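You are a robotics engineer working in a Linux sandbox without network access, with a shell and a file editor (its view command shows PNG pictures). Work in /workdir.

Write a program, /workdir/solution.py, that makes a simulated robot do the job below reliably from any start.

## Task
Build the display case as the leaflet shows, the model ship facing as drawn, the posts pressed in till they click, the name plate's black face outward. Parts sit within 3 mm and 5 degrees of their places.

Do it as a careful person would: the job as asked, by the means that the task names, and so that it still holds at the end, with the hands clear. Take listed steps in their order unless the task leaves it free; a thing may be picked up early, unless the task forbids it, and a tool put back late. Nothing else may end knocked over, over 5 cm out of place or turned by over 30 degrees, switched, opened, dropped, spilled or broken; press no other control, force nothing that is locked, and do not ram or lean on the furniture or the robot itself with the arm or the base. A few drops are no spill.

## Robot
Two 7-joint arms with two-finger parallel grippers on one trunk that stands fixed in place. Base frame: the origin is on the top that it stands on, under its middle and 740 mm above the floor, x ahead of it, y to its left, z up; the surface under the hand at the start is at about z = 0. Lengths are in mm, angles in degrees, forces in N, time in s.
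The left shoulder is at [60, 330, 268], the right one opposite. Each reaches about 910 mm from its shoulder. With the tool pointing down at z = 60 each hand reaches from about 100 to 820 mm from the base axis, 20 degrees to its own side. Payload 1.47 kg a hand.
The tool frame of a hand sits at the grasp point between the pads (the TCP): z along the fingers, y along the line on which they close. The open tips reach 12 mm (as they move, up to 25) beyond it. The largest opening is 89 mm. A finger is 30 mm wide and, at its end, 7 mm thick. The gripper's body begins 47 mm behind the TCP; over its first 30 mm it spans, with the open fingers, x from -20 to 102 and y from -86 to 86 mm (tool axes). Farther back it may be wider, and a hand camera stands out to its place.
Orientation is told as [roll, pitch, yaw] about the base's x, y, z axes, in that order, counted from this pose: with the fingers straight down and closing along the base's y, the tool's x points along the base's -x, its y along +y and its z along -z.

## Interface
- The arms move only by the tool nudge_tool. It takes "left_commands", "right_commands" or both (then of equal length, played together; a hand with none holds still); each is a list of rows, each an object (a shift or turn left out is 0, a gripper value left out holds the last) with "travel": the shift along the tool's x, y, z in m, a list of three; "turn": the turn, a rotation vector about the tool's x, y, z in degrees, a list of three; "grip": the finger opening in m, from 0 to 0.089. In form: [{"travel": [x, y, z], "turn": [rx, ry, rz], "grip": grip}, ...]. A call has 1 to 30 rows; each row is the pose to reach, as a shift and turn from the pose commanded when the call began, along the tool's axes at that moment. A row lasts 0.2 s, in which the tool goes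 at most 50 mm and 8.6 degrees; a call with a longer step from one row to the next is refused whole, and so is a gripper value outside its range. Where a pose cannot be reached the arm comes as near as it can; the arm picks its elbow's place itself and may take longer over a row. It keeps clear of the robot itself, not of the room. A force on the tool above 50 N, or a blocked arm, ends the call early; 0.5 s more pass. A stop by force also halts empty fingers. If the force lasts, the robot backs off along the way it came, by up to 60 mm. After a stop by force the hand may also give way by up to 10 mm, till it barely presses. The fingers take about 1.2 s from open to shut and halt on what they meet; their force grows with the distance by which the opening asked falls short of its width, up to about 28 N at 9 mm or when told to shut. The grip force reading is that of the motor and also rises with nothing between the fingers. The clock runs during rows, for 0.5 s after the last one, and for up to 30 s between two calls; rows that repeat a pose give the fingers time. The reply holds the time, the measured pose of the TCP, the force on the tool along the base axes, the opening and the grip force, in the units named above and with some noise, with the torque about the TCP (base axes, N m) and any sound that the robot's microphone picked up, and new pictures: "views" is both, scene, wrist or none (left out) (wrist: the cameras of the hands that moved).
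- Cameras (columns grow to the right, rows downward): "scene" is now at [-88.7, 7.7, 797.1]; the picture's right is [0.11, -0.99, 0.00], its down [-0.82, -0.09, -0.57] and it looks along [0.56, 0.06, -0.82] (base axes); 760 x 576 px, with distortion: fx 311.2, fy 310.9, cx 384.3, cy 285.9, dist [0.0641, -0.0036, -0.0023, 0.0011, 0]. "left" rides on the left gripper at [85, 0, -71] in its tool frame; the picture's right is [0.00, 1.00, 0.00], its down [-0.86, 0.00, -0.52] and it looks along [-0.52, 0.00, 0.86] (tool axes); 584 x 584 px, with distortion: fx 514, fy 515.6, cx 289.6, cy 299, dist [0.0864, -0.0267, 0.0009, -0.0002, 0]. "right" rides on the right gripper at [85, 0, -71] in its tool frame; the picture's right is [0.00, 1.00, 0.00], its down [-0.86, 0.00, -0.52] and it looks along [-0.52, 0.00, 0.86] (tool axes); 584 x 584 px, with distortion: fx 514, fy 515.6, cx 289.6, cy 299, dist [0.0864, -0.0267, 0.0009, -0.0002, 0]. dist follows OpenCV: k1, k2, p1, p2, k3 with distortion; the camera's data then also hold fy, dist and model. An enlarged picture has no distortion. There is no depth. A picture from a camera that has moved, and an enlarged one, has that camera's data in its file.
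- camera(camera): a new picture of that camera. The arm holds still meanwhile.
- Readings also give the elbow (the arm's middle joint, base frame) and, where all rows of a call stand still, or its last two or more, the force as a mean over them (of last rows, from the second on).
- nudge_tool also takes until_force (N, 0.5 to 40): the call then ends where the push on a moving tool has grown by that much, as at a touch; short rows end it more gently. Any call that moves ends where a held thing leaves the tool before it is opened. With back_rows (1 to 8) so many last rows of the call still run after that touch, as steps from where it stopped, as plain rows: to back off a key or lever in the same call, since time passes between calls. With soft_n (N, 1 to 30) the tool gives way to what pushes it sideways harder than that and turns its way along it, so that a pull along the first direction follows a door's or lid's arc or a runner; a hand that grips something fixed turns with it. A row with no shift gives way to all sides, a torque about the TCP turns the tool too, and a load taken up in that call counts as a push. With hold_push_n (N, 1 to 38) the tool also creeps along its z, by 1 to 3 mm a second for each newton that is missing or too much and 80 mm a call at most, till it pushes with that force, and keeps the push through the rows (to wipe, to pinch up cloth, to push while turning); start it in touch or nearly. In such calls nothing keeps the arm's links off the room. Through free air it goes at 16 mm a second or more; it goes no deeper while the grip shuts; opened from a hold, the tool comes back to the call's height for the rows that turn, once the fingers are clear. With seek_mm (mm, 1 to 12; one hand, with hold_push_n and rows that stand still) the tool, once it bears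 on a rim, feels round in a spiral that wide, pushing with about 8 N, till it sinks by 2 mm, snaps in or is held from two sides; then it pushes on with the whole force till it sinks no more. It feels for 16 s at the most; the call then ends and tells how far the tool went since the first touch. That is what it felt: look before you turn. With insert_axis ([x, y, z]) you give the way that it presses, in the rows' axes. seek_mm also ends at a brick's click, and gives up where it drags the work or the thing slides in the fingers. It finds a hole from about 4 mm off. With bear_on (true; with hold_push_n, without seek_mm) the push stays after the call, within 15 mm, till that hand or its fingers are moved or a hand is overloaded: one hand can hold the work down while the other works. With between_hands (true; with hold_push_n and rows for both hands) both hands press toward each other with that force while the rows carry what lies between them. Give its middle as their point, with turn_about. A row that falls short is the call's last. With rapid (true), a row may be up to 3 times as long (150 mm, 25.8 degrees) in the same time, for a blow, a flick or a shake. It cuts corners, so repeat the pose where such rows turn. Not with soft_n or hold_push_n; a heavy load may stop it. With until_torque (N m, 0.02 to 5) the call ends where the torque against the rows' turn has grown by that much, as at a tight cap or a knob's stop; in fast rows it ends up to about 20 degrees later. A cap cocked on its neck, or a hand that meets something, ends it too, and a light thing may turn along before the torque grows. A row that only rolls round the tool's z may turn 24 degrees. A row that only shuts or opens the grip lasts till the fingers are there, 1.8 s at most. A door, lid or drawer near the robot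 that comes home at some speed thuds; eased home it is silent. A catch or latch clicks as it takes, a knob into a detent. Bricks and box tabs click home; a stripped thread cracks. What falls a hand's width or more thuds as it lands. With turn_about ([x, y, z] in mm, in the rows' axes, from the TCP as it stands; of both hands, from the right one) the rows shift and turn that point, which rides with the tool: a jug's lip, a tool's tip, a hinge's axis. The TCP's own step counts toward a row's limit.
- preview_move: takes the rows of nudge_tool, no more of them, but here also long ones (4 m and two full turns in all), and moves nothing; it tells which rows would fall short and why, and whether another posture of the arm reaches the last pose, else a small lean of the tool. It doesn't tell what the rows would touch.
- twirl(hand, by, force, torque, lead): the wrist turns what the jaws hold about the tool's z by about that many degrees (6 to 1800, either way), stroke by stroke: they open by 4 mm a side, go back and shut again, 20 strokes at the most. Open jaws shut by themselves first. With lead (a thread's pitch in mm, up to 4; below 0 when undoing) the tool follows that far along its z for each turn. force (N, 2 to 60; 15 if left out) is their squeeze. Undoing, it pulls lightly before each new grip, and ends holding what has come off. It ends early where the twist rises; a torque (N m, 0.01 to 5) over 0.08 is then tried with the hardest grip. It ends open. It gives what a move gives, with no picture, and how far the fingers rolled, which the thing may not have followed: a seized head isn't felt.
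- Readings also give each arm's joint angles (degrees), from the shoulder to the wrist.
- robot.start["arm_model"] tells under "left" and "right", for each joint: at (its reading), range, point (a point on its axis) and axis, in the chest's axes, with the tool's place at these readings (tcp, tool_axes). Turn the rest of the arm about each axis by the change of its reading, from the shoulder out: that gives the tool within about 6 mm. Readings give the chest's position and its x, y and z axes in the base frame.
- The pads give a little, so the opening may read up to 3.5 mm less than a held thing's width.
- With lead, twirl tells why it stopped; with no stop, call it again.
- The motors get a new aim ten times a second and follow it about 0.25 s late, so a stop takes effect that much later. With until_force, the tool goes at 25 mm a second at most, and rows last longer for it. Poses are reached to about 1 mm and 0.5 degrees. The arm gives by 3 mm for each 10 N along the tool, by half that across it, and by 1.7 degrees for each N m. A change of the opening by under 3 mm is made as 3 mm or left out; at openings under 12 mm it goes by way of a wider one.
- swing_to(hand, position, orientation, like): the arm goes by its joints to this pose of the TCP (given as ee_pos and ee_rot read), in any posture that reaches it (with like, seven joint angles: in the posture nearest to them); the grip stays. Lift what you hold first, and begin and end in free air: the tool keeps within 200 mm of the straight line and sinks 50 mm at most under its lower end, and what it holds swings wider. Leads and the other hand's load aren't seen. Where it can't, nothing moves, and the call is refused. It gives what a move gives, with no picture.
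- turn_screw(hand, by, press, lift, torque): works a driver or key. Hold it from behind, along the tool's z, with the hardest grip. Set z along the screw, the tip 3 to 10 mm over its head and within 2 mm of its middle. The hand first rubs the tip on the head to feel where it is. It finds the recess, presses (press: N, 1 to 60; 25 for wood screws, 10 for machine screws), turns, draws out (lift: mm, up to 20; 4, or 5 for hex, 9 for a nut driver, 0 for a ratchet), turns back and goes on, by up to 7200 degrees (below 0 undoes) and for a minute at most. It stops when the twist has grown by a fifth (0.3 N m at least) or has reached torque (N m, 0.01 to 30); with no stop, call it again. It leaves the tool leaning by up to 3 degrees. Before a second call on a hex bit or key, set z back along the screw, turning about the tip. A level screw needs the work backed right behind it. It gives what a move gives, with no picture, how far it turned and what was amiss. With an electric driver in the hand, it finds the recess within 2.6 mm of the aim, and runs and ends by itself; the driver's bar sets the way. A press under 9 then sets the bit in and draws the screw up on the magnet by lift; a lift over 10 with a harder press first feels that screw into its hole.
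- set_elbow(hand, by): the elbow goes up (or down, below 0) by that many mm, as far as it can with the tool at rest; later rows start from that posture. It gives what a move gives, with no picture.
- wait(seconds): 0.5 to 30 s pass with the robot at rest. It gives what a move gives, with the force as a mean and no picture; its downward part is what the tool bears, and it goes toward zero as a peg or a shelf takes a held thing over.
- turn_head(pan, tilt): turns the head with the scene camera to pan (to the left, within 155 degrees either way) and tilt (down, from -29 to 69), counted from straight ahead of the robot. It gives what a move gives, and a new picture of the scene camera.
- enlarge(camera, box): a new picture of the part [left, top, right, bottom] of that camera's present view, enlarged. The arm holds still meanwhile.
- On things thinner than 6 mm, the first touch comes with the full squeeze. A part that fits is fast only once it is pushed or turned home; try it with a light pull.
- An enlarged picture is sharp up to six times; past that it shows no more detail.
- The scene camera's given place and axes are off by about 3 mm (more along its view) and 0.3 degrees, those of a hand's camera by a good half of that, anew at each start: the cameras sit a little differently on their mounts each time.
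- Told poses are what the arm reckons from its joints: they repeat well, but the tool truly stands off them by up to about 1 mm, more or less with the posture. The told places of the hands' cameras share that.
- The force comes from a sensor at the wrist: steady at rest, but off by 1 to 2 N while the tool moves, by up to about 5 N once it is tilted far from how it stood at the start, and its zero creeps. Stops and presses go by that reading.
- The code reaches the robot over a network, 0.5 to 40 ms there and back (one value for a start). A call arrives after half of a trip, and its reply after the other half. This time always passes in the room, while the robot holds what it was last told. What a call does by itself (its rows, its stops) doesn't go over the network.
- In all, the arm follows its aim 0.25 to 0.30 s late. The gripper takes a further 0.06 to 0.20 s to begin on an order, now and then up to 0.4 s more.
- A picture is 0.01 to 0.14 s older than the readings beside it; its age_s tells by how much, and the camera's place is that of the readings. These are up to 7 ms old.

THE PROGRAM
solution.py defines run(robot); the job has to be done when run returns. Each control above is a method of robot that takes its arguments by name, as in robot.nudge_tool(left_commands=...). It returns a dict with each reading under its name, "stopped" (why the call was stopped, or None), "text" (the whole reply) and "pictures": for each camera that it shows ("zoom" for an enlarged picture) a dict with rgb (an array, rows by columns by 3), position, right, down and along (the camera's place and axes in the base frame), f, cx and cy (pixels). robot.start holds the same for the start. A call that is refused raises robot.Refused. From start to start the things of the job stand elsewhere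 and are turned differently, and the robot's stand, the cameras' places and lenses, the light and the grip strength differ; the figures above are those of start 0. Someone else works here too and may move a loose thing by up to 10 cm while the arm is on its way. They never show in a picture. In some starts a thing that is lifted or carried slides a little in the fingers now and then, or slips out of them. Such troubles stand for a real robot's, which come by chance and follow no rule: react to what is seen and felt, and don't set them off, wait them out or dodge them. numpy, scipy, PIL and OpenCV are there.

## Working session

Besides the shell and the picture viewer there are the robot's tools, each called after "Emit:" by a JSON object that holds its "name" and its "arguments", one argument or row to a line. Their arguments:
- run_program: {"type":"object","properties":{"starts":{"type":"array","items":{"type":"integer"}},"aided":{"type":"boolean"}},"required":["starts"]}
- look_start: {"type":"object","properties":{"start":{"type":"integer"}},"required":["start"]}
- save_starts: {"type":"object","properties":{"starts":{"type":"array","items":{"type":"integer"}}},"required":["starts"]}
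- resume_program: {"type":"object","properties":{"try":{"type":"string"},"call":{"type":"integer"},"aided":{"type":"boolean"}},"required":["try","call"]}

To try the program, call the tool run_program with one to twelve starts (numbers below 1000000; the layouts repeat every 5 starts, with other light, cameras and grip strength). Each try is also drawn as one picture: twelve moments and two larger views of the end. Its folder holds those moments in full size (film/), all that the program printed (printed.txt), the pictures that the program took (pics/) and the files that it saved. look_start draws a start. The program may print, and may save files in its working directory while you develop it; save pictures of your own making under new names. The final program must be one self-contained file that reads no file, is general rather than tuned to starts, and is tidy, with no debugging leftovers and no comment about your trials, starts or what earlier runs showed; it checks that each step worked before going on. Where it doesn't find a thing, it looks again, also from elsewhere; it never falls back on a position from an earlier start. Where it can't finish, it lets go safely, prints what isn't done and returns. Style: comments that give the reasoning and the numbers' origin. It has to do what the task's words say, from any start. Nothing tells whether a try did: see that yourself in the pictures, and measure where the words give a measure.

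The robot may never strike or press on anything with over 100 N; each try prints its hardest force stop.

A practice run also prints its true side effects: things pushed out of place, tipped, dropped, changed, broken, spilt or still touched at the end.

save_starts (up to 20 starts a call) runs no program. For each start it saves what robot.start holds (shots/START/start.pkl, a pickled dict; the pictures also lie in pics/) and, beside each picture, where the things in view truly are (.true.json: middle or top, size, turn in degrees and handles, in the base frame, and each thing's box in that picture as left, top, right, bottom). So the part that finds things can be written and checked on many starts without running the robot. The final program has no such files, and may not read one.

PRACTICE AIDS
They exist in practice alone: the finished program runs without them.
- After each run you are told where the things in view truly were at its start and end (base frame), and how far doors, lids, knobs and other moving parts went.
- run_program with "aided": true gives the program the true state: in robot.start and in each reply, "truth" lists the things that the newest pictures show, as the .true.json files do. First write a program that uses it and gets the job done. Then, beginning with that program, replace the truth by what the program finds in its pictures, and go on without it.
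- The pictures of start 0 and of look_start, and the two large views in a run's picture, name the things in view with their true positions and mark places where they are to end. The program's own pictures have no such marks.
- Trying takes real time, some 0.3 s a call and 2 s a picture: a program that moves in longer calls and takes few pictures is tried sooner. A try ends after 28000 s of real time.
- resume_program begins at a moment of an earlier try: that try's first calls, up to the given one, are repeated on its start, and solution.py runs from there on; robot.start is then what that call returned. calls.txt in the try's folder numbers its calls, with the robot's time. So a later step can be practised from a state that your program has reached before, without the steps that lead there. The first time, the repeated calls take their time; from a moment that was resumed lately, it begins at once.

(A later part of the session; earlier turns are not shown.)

```bash
cd /workdir; cat dev/p4_parts.py; cat dev/log.py dev/tail.py dev/x5.py dev/rs dev/lg dev/sm
```

```text
# ---------------------------------------------------------------- the kit
# Sizes are in mm, measured on the kit's parts in pictures from several sides. Each thing's frame
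# lies in the middle of its foot, x along its length. A shape takes the eye's place in that frame
# and gives the edges to be seen from there and the boxes of the thing that may hide them.

def chain(*points):
    return ring(points)[:-1]


def crosswise(half_y, *profile):
    """Edges along y at these (x, z)."""
    return [chain((x, -half_y, z), (x, half_y, z))[0] for x, z in profile]


HOLES = [(-62, 49), (62, 49), (-62, -35), (62, -35)]        # in the plinth, whose front is at -y
PLINTH_SLOTS = [boxed(31, 2.3, 14, 22, y=-56), *(boxed(5.5, 5.5, 10, 22, x, y) for x, y in HOLES)]
SOCKETS = (-72, -24, 24, 72)        # along the post rack
POST_RACK = boxed(86, 12, 5, 20, y=112)
PANE_RACKS = [boxed(half, 7, 5, top, y=y) for y, half, top in
              ((85, 64.5, 21), (42, 64.5, 21), (-1, 44.5, 21), (-44, 44.5, 21), (-87, 36, 15))]


def mouths(slots):
    return [edge for (x0, y0, _), (x1, y1, z) in slots
            for edge in ring([(x0, y0, z), (x1, y0, z), (x1, y1, z), (x0, y1, z)])]


def plinth_shape(eye):
    return box_edges(*boxed(80, 67, 0, 22), eye), []


def plinth_marks(eye):
    """The slot and the holes, which tell the plinth's front from its back."""
    return mouths(PLINTH_SLOTS), []


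def rack_shape(racks, slots):
    return lambda eye: ([edge for rack in racks for edge in box_edges(*rack, eye)] + mouths(slots), racks)


def tray_shape(half_x, half_y, racks):
    """The rim is under 3 mm thick; with both its edges in the shape, neither is taken for the other."""
    def shape(eye):
        rim = box_edges(*boxed(half_x, half_y, 0, 9), eye, outline_only=True)
        edges, solids = racks(eye)
        return rim + frame_edges(0, 0, half_x - 2.8, half_y - 2.8, 9) + edges, solids
    return shape


def posts_in_rack(eye):
    return [edge for x in SOCKETS for edge in box_edges(*boxed(7, 7, 20, 110, x, 112), eye, outline_only=True)], []


def ship_shape(eye):
    """The ship's nose points along x."""
    edges = crosswise(8, (-32, 48.1), (16, 48.1), (25.6, 37.5), (40.1, 30.7)) + crosswise(14, (-32, 28.9))
    edges += frame_edges(0, 0, 16, 16, 4.5) + (crosswise(14, (-32, 26)) if eye[0] < -32 else [])
    for s in (-1, 1):
        y = 8 * s
        edges += chain((-32, y, 28.9), (-32, y, 48.1), (16, y, 48.1), (25.6, y, 37.5), (40.1, y, 30.7))
        edges += chain((-15, 24 * s, 27.8), (16, y, 27.8))          # the wing
        aside = np.cross((1, 0, 0), eye - (0, 19.3 * s, 32.5))      # a round engine's outline shifts with the eye
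        for by in (4 * aside / np.linalg.norm(aside), -4 * aside / np.linalg.norm(aside)):
            edges += chain(by + (-32, 19.3 * s, 32.5), by + (-20, 19.3 * s, 32.5))
    hull = [boxed(24, 8, 26, 48, x=-8), boxed(4.8, 8, 28, 37.5, x=20.8), boxed(12, 8, 27, 30.5, x=28),
            boxed(5, 2, 47, 60, x=-28)]
    wings = [boxed(8.5, 24, 26, 28, x=-23.5), boxed(5, 21, 26, 28, x=-10), boxed(6, 15, 26, 28, x=1)]
    return edges, hull + wings


def post_shape(eye):
    """A square peg, a grooved shaft, and a top of four bevelled prongs round a core."""
    shaft = boxed(7, 7, 12, 101)
    edges = frame_edges(0, 0, 3, 3, 104) + frame_edges(0, 0, 5, 5, 0.6)
    edges += [(a, b) for a, b in box_edges(*shaft, eye, outline_only=True) if a[2] != b[2]]
    for x in (-1, 1):
        for y in (-1, 1):
            edges += chain((3 * x, 6 * y, 104), (6 * x, 6 * y, 104), (6 * x, 3 * y, 104))
            for z in (12, 101):
                edges += chain((2 * x, 7 * y, z), (7 * x, 7 * y, z)) if eye[1] * y > 7 else []
                edges += chain((7 * x, 2 * y, z), (7 * x, 7 * y, z)) if eye[0] * x > 7 else []
    return edges, [shaft, boxed(5, 5, 0, 13), boxed(6, 6, 100, 104)]


def fallen_post_shape(eye):
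    """Seen from the side, the faces mirror what is round them; the grooves and the peg stand out."""
    edges, solids = post_shape(eye)
    edges += [(a, b) for a, b in box_edges(*boxed(5, 5, 0.6, 12), eye, outline_only=True) if a[2] != b[2]]
    for side in (-1, 1):
        for lip in (-1.8, 1.8):
            edges += chain((7 * side, lip, 12), (7 * side, lip, 101)) if eye[0] * side > 7 + abs(eye[1]) / 3 else []
            edges += chain((lip, 7 * side, 12), (lip, 7 * side, 101)) if eye[1] * side > 7 + abs(eye[0]) / 3 else []
    return edges, solids


def plate_shape(eye):
    """A brass plate with bevelled edges and, on its front (-y), a black label."""
    edges = box_edges(*boxed(29.8, 1.3, 0.2, 24), eye, outline_only=True)
    label = ring([(-28.1, -1.5, 10), (28.1, -1.5, 10), (28.1, -1.5, 22), (-28.1, -1.5, 22)])
    return edges + (label if eye[1] < -1.5 else []), []


def plate_colours(views, T):
    """The share of the plate's faces that is seen dark where its label would be, and as brass elsewhere.

    Yellowness is 0.5 to 0.6 for brass, and 0.35 at most for the label, the trays, the table and the plinth."""
    x, z = (grid.ravel() for grid in np.meshgrid(np.arange(-27, 28, 3), np.arange(2, 23, 1.5)))
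    agree, area = 0.0, 1.0
    for view in views:
        eye = apply(inv(T), view.eye)
        points = apply(T, np.column_stack([x, np.full(len(x), 1.5 * np.sign(eye[1])), z]))
        red, green, blue = view.sample(view.pixels(points))[:, :3].T
        brass = (red + green - 2 * blue) / (red + green + 2 * blue + 20) > 0.42
        dark = ~brass & (green < max(0.65 * np.median(view.rgb[::8, ::8, 1]), 60))
        weight = view.shows(points) * (eye[1] / np.linalg.norm(eye)) ** 2      # a face seen aslant is blurred
        agree += weight @ np.where((eye[1] < 0) & (z > 10), dark, brass)
        area += weight.sum()
    return agree / area


def night_sky(views, T):
    """The share of the backdrop's face that is seen dark blue. Nothing else in the kit has more blue than green."""
    points = apply(T, [(x, 0, z) for x in range(-54, 55, 6) for z in range(4, 87, 6)])
    colours = np.concatenate([view.sample(view.pixels(points))[view.shows(points)] for view in views])
    return np.sum(colours[:, 2] > 1.1 * colours[:, 1]) / (len(colours) + 1)


def lid_shape(eye):
    """A dark skirt, seen through the clear top, and a round knob."""
    edges = box_edges(*boxed(73, 53, 0, 7), eye, outline_only=True)
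    for a, b in frame_edges(0, 0, 70, 50, 0):
        z = 0 if eye @ (a + b) < (a + b) @ (a + b) / 2 else 7      # a wall's inner face shows down to its foot
        edges.append((a + z * UP, b + z * UP))
    knob = ring([(10.8 * np.cos(t), 10.8 * np.sin(t), 29.6) for t in np.radians(np.arange(0, 360, 30))])
    return edges + knob, [boxed(9, 9, 9, 29)]


def fingers(T, width):
    """Boxes round all that the two fingers hide from their hand's camera."""
    return [(T, *boxed(15.5, thick / 2, -100, fingertip(width) - back, y=side * (width / 2 + thick / 2 + 0.5)))
            for side in (-1, 1) for thick, back in ((8, -1), (17, 19), (60, 50))]


def walls(half_x, half_y, thick, high):
    return ([boxed(half_x, thick / 2, 0, high, y=side * (half_y - thick / 2)) for side in (-1, 1)]
            + [boxed(thick / 2, half_y, 0, high, x=side * (half_x - thick / 2)) for side in (-1, 1)])


@dataclasses.dataclass(eq=False)
class Thing:
    """Something on the table."""
    name: str
    shape: object
    solids: list                # boxes round what is not clear
    top: tuple = None           # a level rectangle to find it by: half sizes, x of its middle, height
    marks: object = None        # a shape that tells its front from its back
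    slots: tuple = ()           # boxes in which a part may stand
    give: float = 0.5           # how far the height of its foot is in doubt
    holder: object = None       # the arm, tray or plinth that holds it, if any does
    local: object = None        # its pose in the holder's frame, else in the base frame

    @property
    def T(self):
        return self.local if self.holder is None else self.holder.T @ self.local


@dataclasses.dataclass(eq=False)
class Part(Thing):
    """A part of the case."""
    grasps: list = None         # the usual tool poses in its frame
    width: float = 0.0          # its size between the fingers in these
    seats: list = None          # its equally good poses in the plinth's frame
    depth: float = 0.0          # how deep it enters a seat
    # For taking it up where it has fallen:
    body: tuple = None          # a box round its main piece
    across: tuple = ()          # the axes along which the fingers can close on that anywhere
    spares: tuple = ()          # more grasps by which it can be seated
    tilts: list = None          # how it may lie: degrees about its x and y
    outline: object = None      # its shape then, if that differs
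    flips: tuple = ()           # the axes about which half a turn leaves it looking much the same
    colours: object = None      # tells from views how well its colours agree with a pose
    blur: tuple = (5, 5, 5)     # degrees about its axes by which a rough find may be off

    def __post_init__(self):
        self.home = self.holder, self.local
        self.middle = np.mean(self.body, 0)
        self.outline = self.outline or self.shape
        self.opening = min(self.width + 20, 72)
        # Carried at this height, its foot clears the posts by 35 mm (a slide may take 20 of them),
        # and the open fingers clear the lid's knob.
        self.clear = max(149 + self.grasps[0][2, 3], 195)
        self.rest = None            # the pose from which it was taken
        self.lost = False           # it is not where it was thought to be, or not held as its seat needs
        self.tried = []             # the hand's poses in which it was not caught since
        self.seat = None            # the seat that it is on its way to
        self.misses = 0             # how often it has landed on that seat's rim
        self.placed = False         # let go in that seat
        self.down = False           # felt to be all the way in

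    def flipped(self, T, axis):
        """The pose T turned half round one of the part's axes, through its middle."""
        return T @ pose(self.middle, turned(180 * np.eye(3)[axis])) @ pose(-self.middle)


def make_kit():
    """The plinth, the two trays, and the parts in the leaflet's order."""
    def tray(name, half_x, half_y, racks, slots, marks=None):
        inside = rack_shape(racks, slots)
        solids = [boxed(half_x, half_y, -20, 5), *walls(half_x, half_y, 2.8, 9)]
        solids += [(low - 25 * UP, high) for low, high in racks]
        return Thing(name, tray_shape(half_x, half_y, inside), solids, (half_x, half_y, 0, 9), marks or inside, slots)

    plinth = Thing("plinth", plinth_shape, [boxed(80, 67, -20, 22)], (80, 67, 0, 22), plinth_marks,
                   PLINTH_SLOTS, give=0)
    post_tray = tray("post tray", 110, 140, [POST_RACK],
                     [boxed(5.2, 5.2, 8, 20, x, 112) for x in SOCKETS], posts_in_rack)
    pane_tray = tray("pane tray", 100, 125, PANE_RACKS,
                     [boxed(high[0] - 5.8, 1.8, 8, high[2], y=high[1] - 7) for _, high in PANE_RACKS])

    toppling = [(tilt, 0) for tilt in range(0, 91, 10)]

    # The closed fingers reach 25 mm past the TCP. Each grip is as deep as the part allows, so
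    # that it can slide a little and still be held.
    def from_above(x, z, yaws, leans=(0,)):
        return [hand_down(x, 0, z, yaw, lean) for yaw in yaws for lean in leans]

    def post(x, hole):
        body = boxed(7, 7, 0, 104)
        return Part("post", post_shape, [body], holder=post_tray, local=pose((x, 112, 8)),
                    grasps=from_above(0, 92, (90, 270)), width=14,
                    seats=[upright(*hole, 10, yaw) for yaw in (0, 90, 180, 270)], depth=12,
                    body=body, across=(0, 1), spares=from_above(0, 92, (0, 180)),
                    tilts=toppling, outline=fallen_post_shape, flips=(0,), blur=(5, 5, 20))

    def pane(name, half, rack_y, x, y, yaw, clear=True):
        """The hand's camera sees a held pane only edge-on, so it has no shape and goes by its rack."""
        body = boxed(half, 1.5, 0, 90)
        return Part(name, None, [] if clear else [body], holder=pane_tray, local=pose((0, rack_y, 8)),
                    grasps=from_above(0, 78, (0, 180)), width=3,
                    seats=[upright(x, y, 22, yaw + turn) for turn in (0, 180)], depth=92,
                    body=body, across=(0, 1) if half < 42 else (1,),
                    tilts=[*toppling, (0, 8), *itertools.product((70, 80, 90), (-10, 10))],
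                    outline=lambda eye: (box_edges(*body, eye, outline_only=True), []),
                    colours=None if clear else night_sky)

    # Knocked over, the ship rests on its nose or its tail, tipped by 50 degrees.
    ship = Part("ship", ship_shape, [boxed(40, 24, 24, 38), boxed(34, 8, 24, 60), boxed(16, 16, 0, 24)],
                (24, 8, -8, 48), grasps=from_above(3, 56, (0, 180)), width=16, seats=[upright(0, 7, 16, 0)], depth=6,
                body=boxed(34, 8, 24, 48), spares=from_above(3, 56, (0, 180), (-25, 25)),
                tilts=[(0, 0), (0, 50), (0, -50)])
    lid = Part("lid", lid_shape, [*walls(73, 53, 5, 9), boxed(11, 11, 9, 30)], (73, 53, 0, 7),
               grasps=from_above(0, 38, (90, 270, 0, 180)), width=22,
               seats=[upright(0, 7, 107, yaw) for yaw in (0, 180)], depth=7,
               body=boxed(73, 53, 0, 10), tilts=[(0, 0), (9, 0), (0, 9)])
    # The plate is taken by its ends, with the wrist leaning 15 degrees to the black face's side (-y):
    # that keeps the gripper's body 10 mm off the lid and the fingertips 7 mm off the front pane.
    plate = Part("name plate", plate_shape, [boxed(30, 1.5, 0, 24)], holder=pane_tray, local=pose((0, -87, 8)),
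                 grasps=[backed(hand_down(0, -4, 11.4, 90, 15), 21)], width=60, seats=[upright(0, -56, 14, 0)], depth=8,
                 body=boxed(30, 1.5, 0, 24), across=(0, 1, 2),
                 tilts=[(tilt, by) for tilt in (0, 30, 60, 90) for by in (-15, 0, 15)], flips=(0, 1, 2),
                 colours=plate_colours, blur=(10, 10, 10))
    parts = [ship, *map(post, SOCKETS, HOLES),
             pane("star backdrop", 58.5, 85, 0, 49, 0, clear=False),
             pane("narrow pane", 38.5, -1, 62, 7, 90), pane("narrow pane", 38.5, -44, -62, 7, 90),
             pane("wide pane", 58.5, 42, 0, -35, 0), lid, plate]
    return plinth, post_tray, pane_tray, parts




import pickle, time
class Spy:
    """development wrapper: logs every call"""
    def __init__(s, r): s.r=r; s.start=r.start; s.Refused=r.Refused; s.n=0; s.tag=''; s.f=open('log.txt','w'); s.last=r.start
    def __getattr__(s, k):
        fn=getattr(s.r,k)
        def call(**kw):
            s.n+=1
            try: d=fn(**kw)
            except s.Refused as e:
                s.f.write('%d REFUSED %s %s %s\n'%(s.n,k,{a:np.round(b).tolist() for a,b in kw.items() if a in('like','position','orientation')},e)); s.f.flush(); raise
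            s.last=d
            h=kw.get('hand') or ('left' if 'left_commands' in kw else 'right' if 'right_commands' in kw else kw.get('camera'))
            if h in('left','right'): s.h=h
            h=getattr(s,'h','left')
            o={a:b for a,b in kw.items() if not a.endswith('commands') and a not in('like','position','orientation')}
            rows=kw.get(h+'_commands')
            ex=''
            if rows: ex=' n=%d %s g=%s'%(len(rows),np.round(np.array(rows[-1]['travel'])*1000,1).tolist(),rows[-1].get('grip'))
            known=('t:','left_','right_','chest','head pan')
            extra=[l for l in d['text'].split('\n') if not l.startswith(known+("stops so far","stopped in")) and "joints allow" not in l and l!="taken" and 'times; it has' not in l]
            if h+'_ee_pos' in d:
                s.f.write('%d t=%.1f %s %s %s%s | p=%s r=%s F=%s M=%s w=%s gf=%s q=%s %s %s\n'%(s.n,d['t'],k[:5],h[0],o or '',ex,d[h+'_ee_pos'],d[h+'_ee_rot'],d[h+'_contact_force'],d[h+'_torque'],d[h+'_grip_width'],d[h+'_grip_force'],[int(x) for x in d[h+'_joint angles']],d['stopped'] or '',extra or ''))
            else: s.f.write('%d %s %s %s\n'%(s.n,k,o,extra or ''))
            s.f.flush()
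            return d
        return call
    def note(s,*a): s.tag=str(a[0]); s.f.write('# '+' '.join(str(x) for x in a)+'\n'); s.f.flush()
def save(name, pic, **kw):
    p={k:v for k,v in pic.items() if k!='rgb'}; p.update(kw)
    pickle.dump(p, open(name+'.pk','wb')); cv2.imwrite(name+'.png', pic['rgb'][:,:,::-1])
def true(d, name):
    return [upright(t['centre'][0],t['centre'][1],t['foot_top_z'][0],t['yaw']) for t in d['truth'] if t['name']==name]
def six(T): return np.round(np.r_[T[:3,3],turn_of(T)],2).tolist()

# ======== development logging, not part of the final program
def _dev():
    import functools
    S={}
    def note(*a): S['r'].note(*a)
    def rem(*a): S['r'].f.write('#  '+' '.join(str(x) for x in a)+'\n')
    def wrapm(cls,name,before=None,after=None):
        if not hasattr(cls,name): return
        fn=getattr(cls,name)
        def w(self,*a,**k):
            if before: before(self,*a,**k)
            r=fn(self,*a,**k)
            if after: after(r,self,*a,**k)
            return r
        setattr(cls,name,w)
    B=Builder
    for n in ('pick','carry','insert','press_home','inspect','recover','survey'):
        wrapm(B,n,lambda s,p,*a,n=n,**k: note(n+' '+p.name))
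    wrapm(B,'calibrate',lambda s: note('cal'),lambda r,s: rem('caled',six(inv(MOUNT)@s.arm.mount),six(s.plinth.T)))
    def looked(v,A):
        R=S['r']; save('v%03d'%R.n,list(R.last['pictures'].values())[0],T=A.T,w=A.width,cam=v.T,truth=R.last.get('truth'),tag=R.tag,
                       world={p.name+str(i):p.T for i,p in enumerate([S['b'].plinth,S['b'].post_tray,S['b'].pane_tray,*S['b'].parts])})
    wrapm(Arm,'look',None,looked)
    def scened(v,s,*a,**k): R=S['r']; save('s%03d'%R.n,list(R.last['pictures'].values())[0],truth=R.last.get('truth'),tag=R.tag)
    wrapm(B,'scene',None,scened)
    wrapm(B,'search',None,lambda r,s,t,*a: rem('SEARCH',t.name,np.round(np.array(six(r[0][0]))[[0,1,5]]).tolist(),' '.join('%.2f/%.2f'%x[1:] for x in r)))
    def settled(r,s,t,v,T,span=20):
        if __import__('sys')._getframe(2).f_code.co_name!='search': rem('settle',t.name,np.round(np.array(six(inv(T)@r[0]))[[0,1,2,5]],1).tolist(),'%.2f'%r[1])
    wrapm(B,'settle',None,settled)
    def fb(s,p,v): S['H']=p.local; S['fits']=[]
    def fa(r,s,p,v):
        if p.shape: rem('follow',p.name,np.round(p.local[:3,3]-S['H'][:3,3],1).tolist(),np.round(turn_of(p.local@inv(S['H'])),1).tolist(),'%.2f'%S['fits'][0],'best %.2f'%max(S['fits']))
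    wrapm(B,'follow',fb,fa)
    global fit
    f0=fit
    def f1(*a,**k):
        r=f0(*a,**k); S.setdefault('fits',[]).append(r[1]); import sys; c=sys._getframe(1).f_code.co_name
        if c in('still_there','pick','inspect','calibrate','refine'): rem('fit',c,np.round(six(inv(a[1])@r[0]),1).tolist(),'%.2f'%r[1])
        return r
    fit=f1
    wrapm(B,'insert',None,lambda r,s,p: rem('short %.1f'%(s.arm.z-s.seated(p)[2,3])))
    wrapm(B,'__init__',None,lambda r,s,*a: S.__setitem__('b',s))
    wrapm(B,'recover',lambda s,p,*a,**k: rem('MISHAP',__import__('sys').exc_info()[1]))
    R=Rescue; r1=lambda v: np.round(v,1).tolist()
    def where(p,T=None):
        T=p.T if T is None else T
        return 'mid %s z %s'%(r1(apply(T,p.middle)),np.round(T[:3,2],2).tolist())
    def truth(p):
        nm={'ship':'model ship','post':'corner post','lid':'case lid'}.get(p.name,p.name); ts=[t for t in S['r'].last.get('truth') or [] if t['name']==nm]
        if not ts: return ''
        t=min(ts,key=lambda t:np.linalg.norm(t['centre']-apply(p.T,p.middle))); return 'TRUE %s tilt %s'%(t['centre'],t['tilt'])
    wrapm(R,'find',lambda s: note('find '+s.part.name),lambda r,s: rem('FOUND',s.part.name,'home' if not s.part.lost else '',where(s.part),truth(s.part)))
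    wrapm(R,'search',None,lambda r,s,*a: rem('hunt',*['%.2f %s;'%(f[1],where(s.part,f[0])) for f in sorted(r,key=lambda f:-f[1])[:2]]))
    def refitted(r,s,v,T,spread=2.5):
        if spread!=2.5 or len(v)>3: rem('refit',len(v),spread,r1(six(inv(T)@r[0])),'%.2f'%r[1])
    wrapm(R,'refit',None,refitted); wrapm(R,'fit_near',None,lambda r,s,v,T,sp: sp==1.0 and rem('home?',r1(six(inv(T)@r[0])),'%.2f'%r[1]))
    hs=lambda s,h: 'w%g %s at %s z %s x %s area %d'%(h.width,'final' if h.final else '',r1(h.T[:3,3]),np.round(h.T[:3,2],2).tolist(),np.round(h.T[:3,0],2).tolist(),s.contact(h))
    wrapm(R,'plan',None,lambda r,s,T,least=None,**k: least is None and r[1] and rem('PLAN %.0f'%r[0],r[1][0].side,'lean %.0f'%lean_of(r[1][2][0]),hs(s,r[1][1]),'scoop' if len(r[1][2])>1 else '',len(s.route(*r[1][:2],3))))
    wrapm(R,'take_up',lambda s,*a: note('take_up '+s.part.name)); wrapm(R,'shove',lambda s,*a: note('drag '+s.part.name,r1(a[2])))
    wrapm(R,'pass_on',lambda s,h: (note('pass_on '+s.part.name),rem('TO',hs(s,h))),lambda r,s,h: rem('passed',where(s.part),truth(s.part)))
    wrapm(R,'verify',lambda s: note('verify '+s.part.name),lambda r,s: rem('VERIFIED',hs(s,s.hold)))
    wrapm(B,'give_up',lambda s: (rem('MISHAP',__import__('sys').exc_info()[1]),note('give_up')))
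    global run
    r0=run
    def run(robot):
        S['r']=Spy(robot); t=time.process_time(); r0(S['r']); rem('cpu %.0f'%(time.process_time()-t))
_dev()

# ---- experiment: drop parts on purpose in the course of the job
def _x4(WHICH, SD=2.5):
    pick=Builder.pick; st={}
    def p2(self,part,grasp):
        pick(self,part,grasp)
        if 'rng' not in st:
            st['rng']=np.random.default_rng(int(self.robot.start['pictures']['scene']['rgb'].sum()%99991)); st['todo']=WHICH(st['rng'])
        i=self.parts.index(part); rng=st['rng']
        if i in st['todo']:
            st['todo'].remove(i); arm=self.arm; h=rng.uniform(20,110)
            arm.go(shifted(arm.aim,np.r_[rng.normal(0,SD,2),h])); arm.grip(min(part.width+8,85)); arm.go(shifted(arm.aim,30*UP)); arm.grip(0)
            raise Mishap('dropped on purpose from %.0f'%h)
    Builder.pick=p2
    fi=Builder.fit_in
    def f2(self,part):
        try: fi(self,part)
        except Hopeless as m: print('HOPELESS',m); self.robot.note('hopeless',m); raise
    Builder.fit_in=f2
    lr=Rescue.look_round; T0=time.time()
    def l2(self,spot):
        if time.time()-T0>80*60: raise Hopeless('practice time is up')
        return lr(self,spot)
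    Rescue.look_round=l2
#!/bin/bash
for r in "$@"; do for d in /workdir/runs/$r*; do echo == ${d##*/}; /workdir/dev/lg $d '^# (pass|drag|hopel)|MISHAP|FOUND|PLAN|REFUSED' 400 | sed -E 's/^#  ?//; s/ z \[[^]]*\] x \[[^]]*\]//; s/^pass_on.*/>/; s/MISHAP dropped on purpose from/DROP/' | cut -c1-${W:-200} | awk '/^>$/{printf " >";next}{printf "\n%s",$0}'; echo; grep -m1 -o 'hardest press.*' $d/log.txt; done; done
#!/bin/bash
# compact log: dev/lg RUN 'regex'
sed -E 's/ t=[0-9.]+//; s/ q=\[[^]]*\]//; s/stopped in row [0-9]+ \([a-z]+ hand\): the force on the tool changed by as much as was asked; the commanded pose now lies on the row.s line, as far along as the tool got/TOUCH/; s/, /,/g; s/ g=None//; s/nudge //; s/np.float64//g' $1/log.txt | grep -E "${2:-.}" | cut -c1-${3:-260}
#!/usr/bin/env python3
"""summary of runs: mishaps, low supports, slides"""
import sys,re,glob
for d in sorted(sum((glob.glob('/workdir/runs/'+a+'*') for a in sys.argv[1:]),[])):
    out=[];tag='';n=0;low={}
    try: L=open(d+'/log.txt').read().split('\n')
    except FileNotFoundError: print(d,'no log'); continue
    for l in L:
        if not l.startswith('#'):
            if l: n=l.split()[0]
            continue
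        if not l.startswith('#  '): tag=l[2:]; continue
        w=l.split()
        if w[1]=='MISHAP': out.append(f'  @{n} {tag}: {l[10:150]}')
        if w[1] in('settle','fit','follow') and tag!='cal':
            s=float(w[-1]); k=w[1]+' '+w[2]; low[k]=min(low.get(k,9),s)
            v=[float(x) for x in re.findall(r'\[([^]]*)\]',l)[0].split(',')]
            if w[1]=='follow' and max(map(abs,v))>1.5: out.append(f'  @{n} slide {l[10:]}')
            if w[1]=='fit' and w[2]=='inspect' and max(map(abs,v))>1.2: out.append(f'  @{n} {tag} {l[7:]}')
        if w[1]=='short' and (float(w[2])>3 or float(w[2])<-2): out.append(f'  @{n} {tag} short {w[2]}')
    print(d.split('/')[-1],n,'calls; low:',' '.join(f'{k}={v:.2f}' for k,v in low.items() if v<.55)); print('\n'.join(out[:14]))
```

```bash
cd /workdir; ls runs/031_start12; dev/rs 031_start12 | cut -c1-220 | tail -120
```

```text
calls.txt
film
film.png
log.txt
pics
printed.txt
s005.pk
s005.png
s007.pk
s007.png
s009.pk
s009.png
s010.pk
s010.png
s012.pk
s012.png
s013.pk
s013.png
s015.pk
s015.png
s017.pk
s017.png
s019.pk
s019.png
s021.pk
s021.png
s023.pk
s023.png
solution.py
v028.pk
v028.png
v032.pk
v032.png
v036.pk
v036.png
v043.pk
v043.png
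v047.pk
v047.png
v051.pk
v051.png
v057.pk
v057.png
v061.pk
v061.png
v070.pk
v070.png
v074.pk
v074.png
v080.pk
v080.png
v086.pk
v086.png
v090.pk
v090.png
v096.pk
v096.png
v102.pk
v102.png
v106.pk
v106.png
v115.pk
v115.png
v119.pk
v119.png
v132.pk
v132.png
v136.pk
v136.png
v145.pk
v145.png
v149.pk
v149.png
v170.pk
v170.png
v174.pk
v174.png
v183.pk
v183.png
v187.pk
v187.png
v201.pk
v201.png
v205.pk
v205.png
v214.pk
v214.png
v218.pk
v218.png
v233.pk
v233.png
v237.pk
v237.png
v251.pk
v251.png
v254.pk
v254.png
v257.pk
v257.png
v262.pk
v262.png
v266.pk
v266.png
v275.pk
v275.png
v279.pk
v279.png
v289.pk
v289.png
v293.pk
v293.png
v302.pk
v302.png
v306.pk
v306.png
v316.pk
v316.png
v320.pk
v320.png
v334.pk
v334.png
v337.pk
v337.png
v340.pk
v340.png
v343.pk
v343.png
v346.pk
v346.png
v349.pk
v349.png
v363.pk
v363.png
v366.pk
v366.png
v369.pk
v369.png
v382.pk
v382.png
v386.pk
v386.png
v391.pk
v391.png
v404.pk
v404.png
v408.pk
v408.png
v417.pk
v417.png
v421.pk
v421.png
v432.pk
v432.png
v436.pk
v436.png
v445.pk
v445.png
v449.pk
v449.png
v455.pk
v455.png
v462.pk
v462.png
v466.pk
v466.png
v481.pk
v481.png
v484.pk
v484.png
v487.pk
v487.png
v490.pk
v490.png
v493.pk
v493.png
v496.pk
v496.png
v499.pk
v499.png
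v502.pk
v502.png
v505.pk
v505.png
v508.pk
v508.png
v511.pk
v511.png
v514.pk
v514.png
v517.pk
v517.png
v520.pk
v520.png
v523.pk
v523.png
v526.pk
v526.png
v529.pk
v529.png
v532.pk
v532.png
v535.pk
v535.png
v538.pk
v538.png
v541.pk
v541.png
v544.pk
v544.png
v547.pk
v547.png
v550.pk
v550.png
v553.pk
v553.png
v556.pk
v556.png
v559.pk
v559.png
v573.pk
v573.png
v577.pk
v577.png
v583.pk
v583.png
v589.pk
v589.png
v593.pk
v593.png
v599.pk
v599.png
v605.pk
v605.png
v609.pk
v609.png
v615.pk
v615.png
v621.pk
v621.png
v625.pk
v625.png
v631.pk
v631.png
v637.pk
v637.png
v641.pk
v641.png
v647.pk
v647.png
v653.pk
v653.png
v657.pk
v657.png
v663.pk
v663.png
v668.pk
v668.png
v672.pk
v672.png
v678.pk
v678.png
v684.pk
v684.png
v688.pk
v688.png
v694.pk
v694.png
v699.pk
v699.png
v703.pk
v703.png
v709.pk
v709.png
v714.pk
v714.png
v718.pk
v718.png
v724.pk
v724.png
v729.pk
v729.png
v733.pk
v733.png
v739.pk
v739.png
v745.pk
v745.png
v749.pk
v749.png
v755.pk
v755.png
v761.pk
v761.png
v765.pk
v765.png
v771.pk
v771.png
v777.pk
v777.png
v781.pk
v781.png
v787.pk
v787.png
v792.pk
v792.png
v796.pk
v796.png
v802.pk
v802.png
== 031_start12

MISHAP the ship stops 4 mm over its seat
DROP 64
FOUND star backdrop home mid [350.7,-102.4,53.8] z [0.0,0.0,1.0] TRUE [350.0,-102.0,53.0] tilt 0
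DROP 95
FOUND narrow pane  mid [433.1,-103.6,29.2] z [-0.87,-0.01,0.5] TRUE [432.0,-103.0,29.0] tilt 60
PLAN 116 left lean 15 w77  at [0.0,13.3,43.4] area 70  1 >
DROP 51
FOUND name plate  mid [522.2,-100.4,17.7] z [-0.13,0.11,0.99] TRUE [522.0,-101.0,20.0] tilt 0
PLAN 54 right lean 10 w60 final at [-0.0,-10.2,34.6] area 25  0
MISHAP the name plate stops 9 mm over its seat
MISHAP the name plate stops 8 mm over its seat
MISHAP the name plate stops 9 mm over its seat
MISHAP the name plate stops 5 mm over its seat
MISHAP the name plate stops 7 mm over its seat
MISHAP the name plate stops 9 mm over its seat
MISHAP the name plate stops 9 mm over its seat
MISHAP the name plate stops 6 mm over its seat
MISHAP the name plate stops 4 mm over its seat
MISHAP the name plate stops 4 mm over its seat
MISHAP the name plate stops 11 mm over its seat
MISHAP the name plate stops 11 mm over its seat
MISHAP the name plate stops 11 mm over its seat
MISHAP the name plate stops 11 mm over its seat
MISHAP the name plate stops 15 mm over its seat
```

```bash
cd /workdir; dev/lg runs/031_start12 . 200 | awk '/# find name plate/{f=1} f' | grep -vE '^[0-9]+ (wait|camer)' | head -130
```

```text
# find name plate
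477 r  n=1 [0.0,0.0,0.0] g=0.089 | p=[545.7,-101.8,198.3] r=[-0.1,-14.8,-179.0] F=[-0.7,-0.4,-0.3] M=[0.07,-0.08,0.0] w=88.7 gf=0.0  
478 r  n=1 [-6.7,-0.1,-25.3] | p=[545.8,-101.8,224.4] r=[-0.1,-14.8,-179.0] F=[-0.8,-0.5,-0.7] M=[0.09,-0.08,0.0] w=88.7 gf=0.1  
479 swing r {'hand': 'right'} | p=[483.4,-70.8,260.4] r=[0.0,-0.1,-39.8] F=[-0.6,-0.4,0.1] M=[0.08,-0.1,0.02] w=88.7 gf=0.0  
482 swing r {'hand': 'right'} | p=[566.5,-85.2,259.7] r=[-0.1,0.0,-160.0] F=[-0.9,-0.5,-0.3] M=[0.09,-0.13,0.02] w=88.7 gf=0.0  
485 swing r {'hand': 'right'} | p=[512.5,-149.8,259.7] r=[-0.1,-0.1,80.1] F=[-0.9,-0.3,-0.3] M=[0.07,-0.13,0.02] w=88.7 gf=0.1  
#  hunt 0.66 mid [521.2,-100.8,15.6] z [-0.13,-0.0,0.99]; 0.57 mid [522.9,-100.8,20.0] z [-0.11,-0.0,0.99];
#  home? [-0.2,-2.3,-0.0,-5.7,-0.7,-0.6] 0.48
488 swing r {'hand': 'right'} | p=[488.6,-72.9,260.1] r=[0.1,0.0,-39.8] F=[-0.7,-0.6,-0.4] M=[0.12,-0.1,0.03] w=88.7 gf=0.0  
491 swing r {'hand': 'right'} | p=[561.1,-86.5,260.1] r=[-0.2,0.0,-159.8] F=[-0.4,-0.3,0.2] M=[0.06,-0.06,0.02] w=88.7 gf=0.0  
494 swing r {'hand': 'right'} | p=[513.8,-142.8,260.1] r=[0.1,-0.1,79.9] F=[-0.4,-0.3,-0.3] M=[0.07,-0.05,0.03] w=88.7 gf=0.1  
#  refit 6 2.5 [-0.9,-1.3,2.0,0.0,6.4,3.6] 0.53
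497 swing r {'hand': 'right'} | p=[622.4,-101.7,260.0] r=[0.0,0.0,0.0] F=[-0.7,-0.3,-0.2] M=[0.06,-0.11,0.02] w=88.7 gf=0.0  
500 swing r {'hand': 'right'} | p=[661.8,-54.1,259.7] r=[-0.1,0.0,-80.0] F=[-0.8,-0.5,-0.1] M=[0.09,-0.12,0.04] w=88.7 gf=0.1  
503 swing r {'hand': 'right'} | p=[695.0,-143.8,259.6] r=[-0.1,-0.1,120.1] F=[-0.8,-0.3,0.0] M=[0.06,-0.11,0.03] w=88.7 gf=0.1  
#  hunt 0.03 mid [636.5,-38.2,13.7] z [-0.28,-0.0,0.96]; 0.03 mid [636.5,-42.0,13.6] z [-0.28,0.0,0.96];
506 swing r {'hand': 'right'} | p=[546.9,28.2,260.4] r=[0.0,0.0,0.0] F=[-0.1,-0.8,-0.7] M=[0.15,-0.02,0.02] w=88.7 gf=0.0  
509 swing r {'hand': 'right'} | p=[587.5,75.9,259.7] r=[-0.1,0.0,-80.1] F=[-0.7,-0.6,0.0] M=[0.11,-0.11,0.03] w=88.7 gf=0.1  
512 swing r {'hand': 'right'} | p=[641.6,10.9,260.3] r=[-0.1,-0.1,160.1] F=[-0.8,-0.7,0.1] M=[0.13,-0.12,0.02] w=88.7 gf=0.1  
#  hunt 0.19 mid [545.0,-32.4,10.0] z [-0.93,-0.0,0.37]; 0.10 mid [521.1,-1.3,8.7] z [-0.03,-0.1,-0.99];
515 swing r {'hand': 'right'} | p=[408.3,59.4,259.7] r=[0.2,0.0,-39.9] F=[-0.9,-0.9,0.0] M=[0.18,-0.14,0.03] w=88.7 gf=0.0  
518 swing r {'hand': 'right'} | p=[491.8,44.9,260.5] r=[0.0,0.0,-159.9] F=[-0.5,-0.3,-0.3] M=[0.06,-0.08,0.03] w=88.7 gf=0.1  
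521 swing r {'hand': 'right'} | p=[437.7,-19.9,259.7] r=[0.0,-0.1,80.0] F=[-0.6,-0.3,0.0] M=[0.07,-0.09,0.04] w=88.7 gf=0.1  
#  hunt 0.44 mid [459.6,31.2,27.5] z [-0.11,-0.27,-0.96]; 0.41 mid [421.4,49.2,34.9] z [0.06,0.23,0.97];
524 swing r {'hand': 'right'} | p=[431.2,55.8,260.5] r=[0.1,-0.1,-40.1] F=[-0.5,-0.3,0.0] M=[0.08,-0.09,0.02] w=88.7 gf=0.1  
527 swing r {'hand': 'right'} | p=[494.6,44.1,259.5] r=[0.0,-0.2,-160.0] F=[-0.8,-0.4,-0.4] M=[0.08,-0.12,0.03] w=88.7 gf=0.0  
530 swing r {'hand': 'right'} | p=[452.8,-6.0,260.0] r=[-0.1,0.0,80.1] F=[-0.7,-0.6,0.2] M=[0.11,-0.12,0.03] w=88.7 gf=0.1  
#  refit 6 2.5 [-1.8,4.2,30.7,-2.5,173.9,-32.5] 0.29
533 swing r {'hand': 'right'} | p=[333.6,-70.8,259.5] r=[0.1,0.2,-40.2] F=[-0.3,-0.3,-0.1] M=[0.08,-0.06,0.03] w=88.7 gf=0.2  
536 swing r {'hand': 'right'} | p=[416.5,-84.7,260.3] r=[-0.1,0.0,-159.9] F=[-0.5,-0.7,0.3] M=[0.13,-0.08,0.04] w=88.7 gf=0.0  
539 swing r {'hand': 'right'} | p=[362.4,-150.0,260.3] r=[0.1,-0.1,80.0] F=[-1.0,-0.2,0.1] M=[0.06,-0.15,0.05] w=88.7 gf=0.0  
#  hunt 0.36 mid [386.5,-75.7,16.0] z [-0.43,0.0,-0.9]; 0.29 mid [321.5,-34.2,5.9] z [-0.99,-0.01,0.16];
542 swing r {'hand': 'right'} | p=[408.2,-200.9,259.8] r=[0.1,0.2,-40.1] F=[-0.4,-0.4,0.0] M=[0.08,-0.07,0.05] w=88.7 gf=0.1  
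545 swing r {'hand': 'right'} | p=[491.5,-215.7,259.4] r=[-0.1,0.0,-159.9] F=[-0.8,-0.4,0.5] M=[0.07,-0.12,0.04] w=88.7 gf=0.1  
548 swing r {'hand': 'right'} | p=[437.6,-279.8,260.0] r=[-0.1,0.2,80.0] F=[-0.7,-0.8,-0.2] M=[0.15,-0.1,0.05] w=88.7 gf=0.0  
#  hunt 0.19 mid [424.2,-202.6,14.0] z [0.13,0.13,-0.98]; 0.18 mid [504.0,-203.8,16.9] z [-0.03,0.16,-0.99];
551 swing r {'hand': 'right'} | p=[558.6,-200.6,260.0] r=[0.0,-0.1,-40.2] F=[-0.7,-0.3,-0.3] M=[0.06,-0.11,0.05] w=88.7 gf=0.0  
554 swing r {'hand': 'right'} | p=[641.1,-215.3,260.0] r=[-0.2,-0.1,-159.9] F=[-0.6,-0.4,0.2] M=[0.08,-0.08,0.04] w=88.7 gf=0.1  
557 swing r {'hand': 'right'} | p=[587.3,-279.9,260.4] r=[0.0,0.1,80.0] F=[-0.3,-0.6,-0.1] M=[0.12,-0.04,0.06] w=88.7 gf=0.0  
#  hunt 0.27 mid [557.4,-168.8,11.2] z [0.18,-0.15,-0.97]; 0.22 mid [528.1,-187.5,8.4] z [0.0,-0.99,0.14];
#  FOUND name plate  mid [522.2,-100.4,17.7] z [-0.13,0.11,0.99] TRUE [522.0,-101.0,20.0] tilt 0
#  PLAN 54 right lean 10 w60 final at [-0.0,-10.2,34.6] z [0.0,0.26,-0.97] x [-0.0,-0.97,-0.26] area 25  0
# take_up name plate
560 r  n=1 [0.0,0.0,0.0] g=0.074 | p=[587.2,-279.7,260.2] r=[0.0,0.1,80.0] F=[-0.3,-0.8,-0.1] M=[0.14,-0.04,0.06] w=74.0 gf=0.1  
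561 swing r {'hand': 'right'} | p=[537.5,-90.0,300.1] r=[6.7,-7.9,-178.1] F=[-0.4,-0.3,-0.2] M=[0.07,-0.03,0.05] w=74.0 gf=0.0  
562 r {'until_force': 6} n=20 [27.5,-23.1,196.6] | p=[537.1,-90.2,99.5] r=[6.7,-7.9,-178.3] F=[-0.6,-0.5,0.3] M=[0.1,-0.08,0.06] w=74.0 gf=0.1  
563 r {'until_force': 6} n=11 [0.3,-0.1,54.3] | p=[529.6,-96.4,46.5] r=[6.8,-7.9,-178.3] F=[-0.4,-0.4,0.5] M=[0.1,-0.06,0.05] w=74.0 gf=0.0  
564 r {'until_force': 3} n=4 [0.3,0.1,5.2] | p=[529.8,-97.5,41.8] r=[6.7,-7.9,-178.3] F=[-0.6,-0.2,0.3] M=[0.08,-0.1,0.05] w=74.0 gf=0.1  
565 r  n=1 [0.0,0.0,0.0] g=0.0 | p=[529.8,-97.7,41.9] r=[6.8,-7.9,-178.3] F=[-0.7,-0.4,0.3] M=[0.09,-0.11,0.05] w=60.8 gf=27.4  
566 r  n=7 [-4.1,3.5,-29.5] | p=[530.0,-97.2,71.2] r=[6.8,-7.9,-178.3] F=[-0.5,-0.4,0.0] M=[0.1,-0.07,0.05] w=60.8 gf=27.2  
567 r  n=13 [-31.6,26.6,-224.9] | p=[530.0,-97.4,300.0] r=[6.8,-7.9,-178.3] F=[-0.6,-0.6,-0.3] M=[0.12,-0.1,0.05] w=60.8 gf=27.5  
568 swing r {'hand': 'right'} | p=[510.6,102.1,299.3] r=[0.1,0.2,163.5] F=[-0.7,-0.5,-0.2] M=[0.12,-0.1,0.06] w=60.8 gf=27.5  
# carry name plate
569 r  n=1 [0.0,0.0,0.0] | p=[511.0,101.9,299.7] r=[-0.1,-0.3,163.4] F=[-0.9,-0.1,-0.3] M=[0.05,-0.12,0.04] w=60.8 gf=27.1  
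570 r  n=6 [-38.5,0.1,74.3] | p=[473.9,112.9,225.6] r=[-0.2,-0.3,163.4] F=[-1.0,-0.6,-0.5] M=[0.13,-0.16,0.06] w=60.8 gf=27.6  
571 r  n=1 [-0.2,0.0,0.5] | p=[474.1,112.7,225.5] r=[-0.1,-0.3,163.4] F=[-1.1,-0.6,-0.5] M=[0.12,-0.15,0.05] w=60.8 gf=26.9  
#  follow name plate [0.0,0.0,0.0] [0.0,0.0,0.0] 0.18 best 0.26
#  settle plinth [-0.2,0.9,0.0,-0.2] 0.91
574 r  n=5 [46.6,0.4,30.0] | p=[518.4,99.1,195.5] r=[-0.2,-0.3,162.9] F=[-0.6,-0.3,-0.4] M=[0.07,-0.09,0.04] w=60.8 gf=27.8  
575 r  n=6 [-0.1,0.1,109.9] | p=[518.4,98.8,85.0] r=[0.0,-15.1,163.0] F=[-0.6,-0.5,-0.2] M=[0.09,-0.09,0.04] w=60.8 gf=28.0  
#  follow name plate [0.0,0.0,0.0] [0.0,0.0,0.0] 0.11 best 0.30
#  fit still_there [0.1,-0.2,-0.1,0.0,0.0,0.0] 0.96
578 r {'until_force': 4} n=5 [-0.0,-0.3,24.9] | p=[511.7,102.2,60.9] r=[0.0,-15.1,163.0] F=[-0.3,-0.1,-0.2] M=[0.04,-0.05,0.05] w=60.8 gf=27.3  
# insert name plate
579 r {'until_force': 5} n=6 [4.4,0.4,15.3] | p=[512.4,101.4,57.6] r=[0.0,-15.1,163.0] F=[-0.6,-0.7,-0.1] M=[0.09,-0.05,0.02] w=60.8 gf=27.5 TOUCH 
580 r {'until_force': 8} n=5 [3.4,0.3,11.9] | p=[512.7,101.9,56.2] r=[0.0,-15.0,163.0] F=[-0.7,-0.6,-0.2] M=[0.11,-0.11,0.02] w=60.5 gf=27.2 TOUCH 
581 r {'until_force': 12} n=4 [3.1,0.3,10.6] | p=[512.7,102.6,52.0] r=[0.0,-15.1,163.0] F=[-0.8,0.2,8.1] M=[-0.08,0.07,0.01] w=59.9 gf=26.1  
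#  follow name plate [-1.3,-0.4,-4.9] [0.0,4.1,0.0] 0.42 best 0.46
#  MISHAP the name plate stops 9 mm over its seat
# recover name plate
584 r  n=5 [-3.4,0.0,-12.6] | p=[512.1,100.8,58.3] r=[0.0,-15.0,163.0] F=[-0.6,-0.1,-0.4] M=[0.04,-0.08,0.04] w=59.9 gf=26.0  
# carry name plate
585 r  n=8 [-43.0,0.1,-161.1] | p=[512.0,100.4,225.7] r=[0.1,-0.3,163.1] F=[-0.7,-0.4,-0.5] M=[0.07,-0.11,0.04] w=59.9 gf=25.8  
586 r  n=5 [-41.1,-0.3,0.3] | p=[473.0,113.3,225.3] r=[-0.1,0.1,163.0] F=[-0.6,-0.6,-0.6] M=[0.14,-0.1,0.04] w=59.9 gf=26.1  
587 r  n=1 [-0.0,0.1,0.1] | p=[473.4,113.1,225.2] r=[-0.1,0.0,162.9] F=[-0.6,-0.6,-0.5] M=[0.12,-0.1,0.05] w=59.9 gf=25.4  
#  follow name plate [-1.9,-0.0,-0.3] [-0.1,-8.9,0.2] 0.26 best 0.38
#  settle plinth [-0.2,0.1,0.0,0.0] 0.91
590 r  n=5 [43.4,0.9,30.0] | p=[514.5,99.2,195.1] r=[-0.1,0.0,162.9] F=[-0.5,-0.3,-0.5] M=[0.07,-0.08,0.05] w=59.9 gf=25.8  
591 r  n=6 [-0.1,-0.0,114.1] | p=[513.6,100.1,80.7] r=[-0.3,-10.2,163.4] F=[-0.8,-0.1,-0.3] M=[0.04,-0.13,0.04] w=59.9 gf=25.8  
#  follow name plate [-0.3,0.1,-0.0] [-0.2,-1.9,0.2] 0.35 best 0.43
#  fit still_there [0.3,0.0,0.2,0.0,0.0,0.0] 0.67
594 r {'until_force': 4} n=5 [-0.7,-0.2,24.8] | p=[509.7,101.1,56.6] r=[-0.3,-8.3,163.4] F=[-0.4,-0.9,-0.4] M=[0.16,-0.06,0.03] w=59.9 gf=25.9  
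# insert name plate
595 r {'until_force': 5} n=6 [2.2,0.0,15.9] | p=[509.7,101.3,53.0] r=[-0.2,-8.3,163.4] F=[-0.7,-0.5,0.2] M=[0.06,-0.07,0.03] w=59.9 gf=25.5 TOUCH 
596 r {'until_force': 8} n=5 [1.7,0.0,12.3] | p=[509.4,101.2,52.9] r=[-0.2,-8.3,163.4] F=[-0.5,-0.9,0.6] M=[0.11,-0.04,0.04] w=59.9 gf=26.0 TOUCH 
597 r {'until_force': 12} n=5 [1.7,0.0,12.2] | p=[509.6,101.8,52.0] r=[-0.3,-8.3,163.4] F=[-0.8,-0.6,0.8] M=[0.08,-0.17,0.04] w=59.9 gf=25.6 TOUCH 
#  follow name plate [0.1,0.0,-0.7] [-0.0,0.1,0.1] 0.37 best 0.39
#  MISHAP the name plate stops 8 mm over its seat
# recover name plate
600 r  n=5 [-1.9,-0.1,-12.9] | p=[508.9,101.6,65.0] r=[-0.2,-8.3,163.4] F=[-0.9,-0.3,-0.3] M=[0.07,-0.13,0.04] w=59.9 gf=25.8  
# carry name plate
601 r  n=8 [-22.9,-1.1,-158.4] | p=[508.7,101.1,225.3] r=[0.0,-0.1,163.3] F=[-0.7,-0.1,-0.3] M=[0.05,-0.12,0.05] w=59.9 gf=25.6  
602 r  n=1 [-38.2,-1.1,0.1] | p=[472.2,113.7,225.7] r=[-0.1,-0.2,163.4] F=[-0.4,-0.1,-0.3] M=[0.04,-0.06,0.05] w=59.9 gf=26.0  
603 r  n=1 [0.1,0.0,0.2] | p=[472.5,113.6,225.4] r=[0.0,-0.2,163.3] F=[-0.5,-0.1,-0.4] M=[0.05,-0.08,0.05] w=59.9 gf=26.1  
#  follow name plate [-0.1,0.1,0.1] [-0.1,-0.2,0.1] 0.45 best 0.45
#  settle plinth [-0.1,-0.1,0.0,-0.0] 0.91
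606 r  n=5 [44.3,1.5,30.0] | p=[515.1,99.1,195.1] r=[0.0,0.1,163.7] F=[-0.4,-0.4,-0.3] M=[0.08,-0.06,0.04] w=59.9 gf=25.8  
607 r  n=6 [-0.0,-0.0,114.3] | p=[514.4,99.6,80.6] r=[-0.8,-8.3,163.8] F=[-0.5,-0.1,0.0] M=[0.05,-0.08,0.05] w=59.9 gf=26.2  
#  follow name plate [0.1,0.0,-0.1] [-0.1,0.2,0.1] 0.32 best 0.32
#  fit still_there [0.2,-0.0,0.1,0.0,0.0,0.0] 0.79
610 r {'until_force': 4} n=6 [0.1,-0.2,25.1] | p=[511.1,101.0,55.6] r=[-0.7,-8.2,163.8] F=[-0.4,-0.1,-0.4] M=[0.03,-0.07,0.05] w=59.9 gf=25.3  
# insert name plate
611 r {'until_force': 5} n=6 [2.4,0.2,15.8] | p=[511.4,100.5,52.3] r=[-0.8,-8.2,163.8] F=[-0.1,-0.4,0.1] M=[0.12,-0.07,0.03] w=59.9 gf=25.6 TOUCH 
612 r {'until_force': 8} n=5 [1.9,0.1,12.3] | p=[511.6,100.8,52.3] r=[-0.8,-8.2,163.8] F=[-0.3,0.3,0.8] M=[0.05,-0.06,0.05] w=59.9 gf=25.5 TOUCH 
613 r {'until_force': 12} n=5 [1.9,0.1,12.3] | p=[511.8,100.8,52.3] r=[-1.1,-8.1,163.9] F=[-0.6,0.3,0.8] M=[0.05,-0.1,0.04] w=59.9 gf=25.8 TOUCH 
#  follow name plate [0.8,0.0,0.0] [-0.1,3.1,0.0] 0.35 best 0.51
#  MISHAP the name plate stops 9 mm over its seat
# recover name plate
616 r  n=5 [-1.9,-0.1,-12.9] | p=[511.0,100.9,65.4] r=[-0.4,-8.4,163.8] F=[-0.9,-0.1,-0.2] M=[0.05,-0.15,0.04] w=59.9 gf=25.4  
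# carry name plate
617 r  n=7 [-23.1,-1.8,-157.9] | p=[511.1,100.6,225.2] r=[0.1,-0.2,163.6] F=[-0.6,-0.1,-0.1] M=[0.03,-0.1,0.05] w=59.9 gf=25.9  
618 r  n=5 [-40.5,-1.4,0.1] | p=[472.7,113.3,224.7] r=[0.1,-0.2,163.7] F=[-1.1,-0.3,-0.2] M=[0.07,-0.17,0.06] w=59.9 gf=25.3  
619 r  n=1 [0.0,-0.0,-0.1] | p=[472.7,113.3,224.5] r=[0.1,-0.2,163.6] F=[-1.0,-0.4,-0.2] M=[0.09,-0.16,0.05] w=59.9 gf=26.6  
#  follow name plate [-1.5,0.2,1.2] [-0.3,-4.9,0.3] 0.47 best 0.86
#  settle plinth [-0.2,0.1,0.0,-0.0] 0.91
622 r  n=5 [42.2,0.7,30.0] | p=[513.4,100.7,194.1] r=[0.0,0.2,164.2] F=[-1.0,-0.3,-0.1] M=[0.07,-0.15,0.06] w=59.9 gf=26.2  
623 r  n=6 [-0.0,-0.0,112.6] | p=[512.8,100.7,82.4] r=[-1.1,-6.2,164.0] F=[-0.6,-0.1,0.1] M=[0.05,-0.09,0.04] w=59.9 gf=26.1  
#  follow name plate [0.3,0.1,-0.2] [-0.2,0.4,0.2] 0.69 best 0.69
#  fit still_there [0.1,-0.1,0.1,0.0,0.0,0.0] 0.83
626 r {'until_force': 4} n=6 [0.1,-0.2,25.2] | p=[510.4,102.3,57.0] r=[-1.3,-6.9,164.0] F=[-0.7,-0.1,-0.1] M=[0.04,-0.1,0.05] w=59.9 gf=26.2  
# insert name plate
627 r {'until_force': 5} n=6 [2.0,0.3,15.9] | p=[511.0,102.5,53.0] r=[-1.3,-6.8,164.0] F=[-0.4,-0.5,0.3] M=[0.05,-0.17,0.06] w=59.9 gf=25.6 TOUCH 
628 r {'until_force': 8} n=4 [1.5,0.3,11.8] | p=[511.1,102.7,52.7] r=[-1.7,-6.7,164.1] F=[0.9,0.0,0.2] M=[0.04,-0.19,0.09] w=59.9 gf=26.0 TOUCH 
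629 r {'until_force': 12} n=4 [1.4,0.2,11.5] | p=[511.0,102.4,50.0] r=[-1.5,-6.9,164.4] F=[0.4,-0.4,0.0] M=[0.01,-0.1,0.09] w=60.5 gf=26.1 TOUCH 
#  follow name plate [-2.3,0.2,-0.4] [-0.0,-5.1,0.2] 0.31 best 0.45
#  MISHAP the name plate stops 5 mm over its seat
# recover name plate
632 r  n=5 [-1.6,-0.3,-12.9] | p=[510.0,101.5,62.9] r=[-1.5,-7.0,164.4] F=[-0.8,-0.4,0.0] M=[0.08,-0.12,0.04] w=60.5 gf=26.5  
# carry name plate
633 r  n=8 [-19.7,-3.6,-160.8] | p=[510.3,101.7,225.3] r=[0.0,0.2,164.1] F=[-0.9,-0.3,-0.1] M=[0.07,-0.13,0.05] w=60.5 gf=26.1  
```

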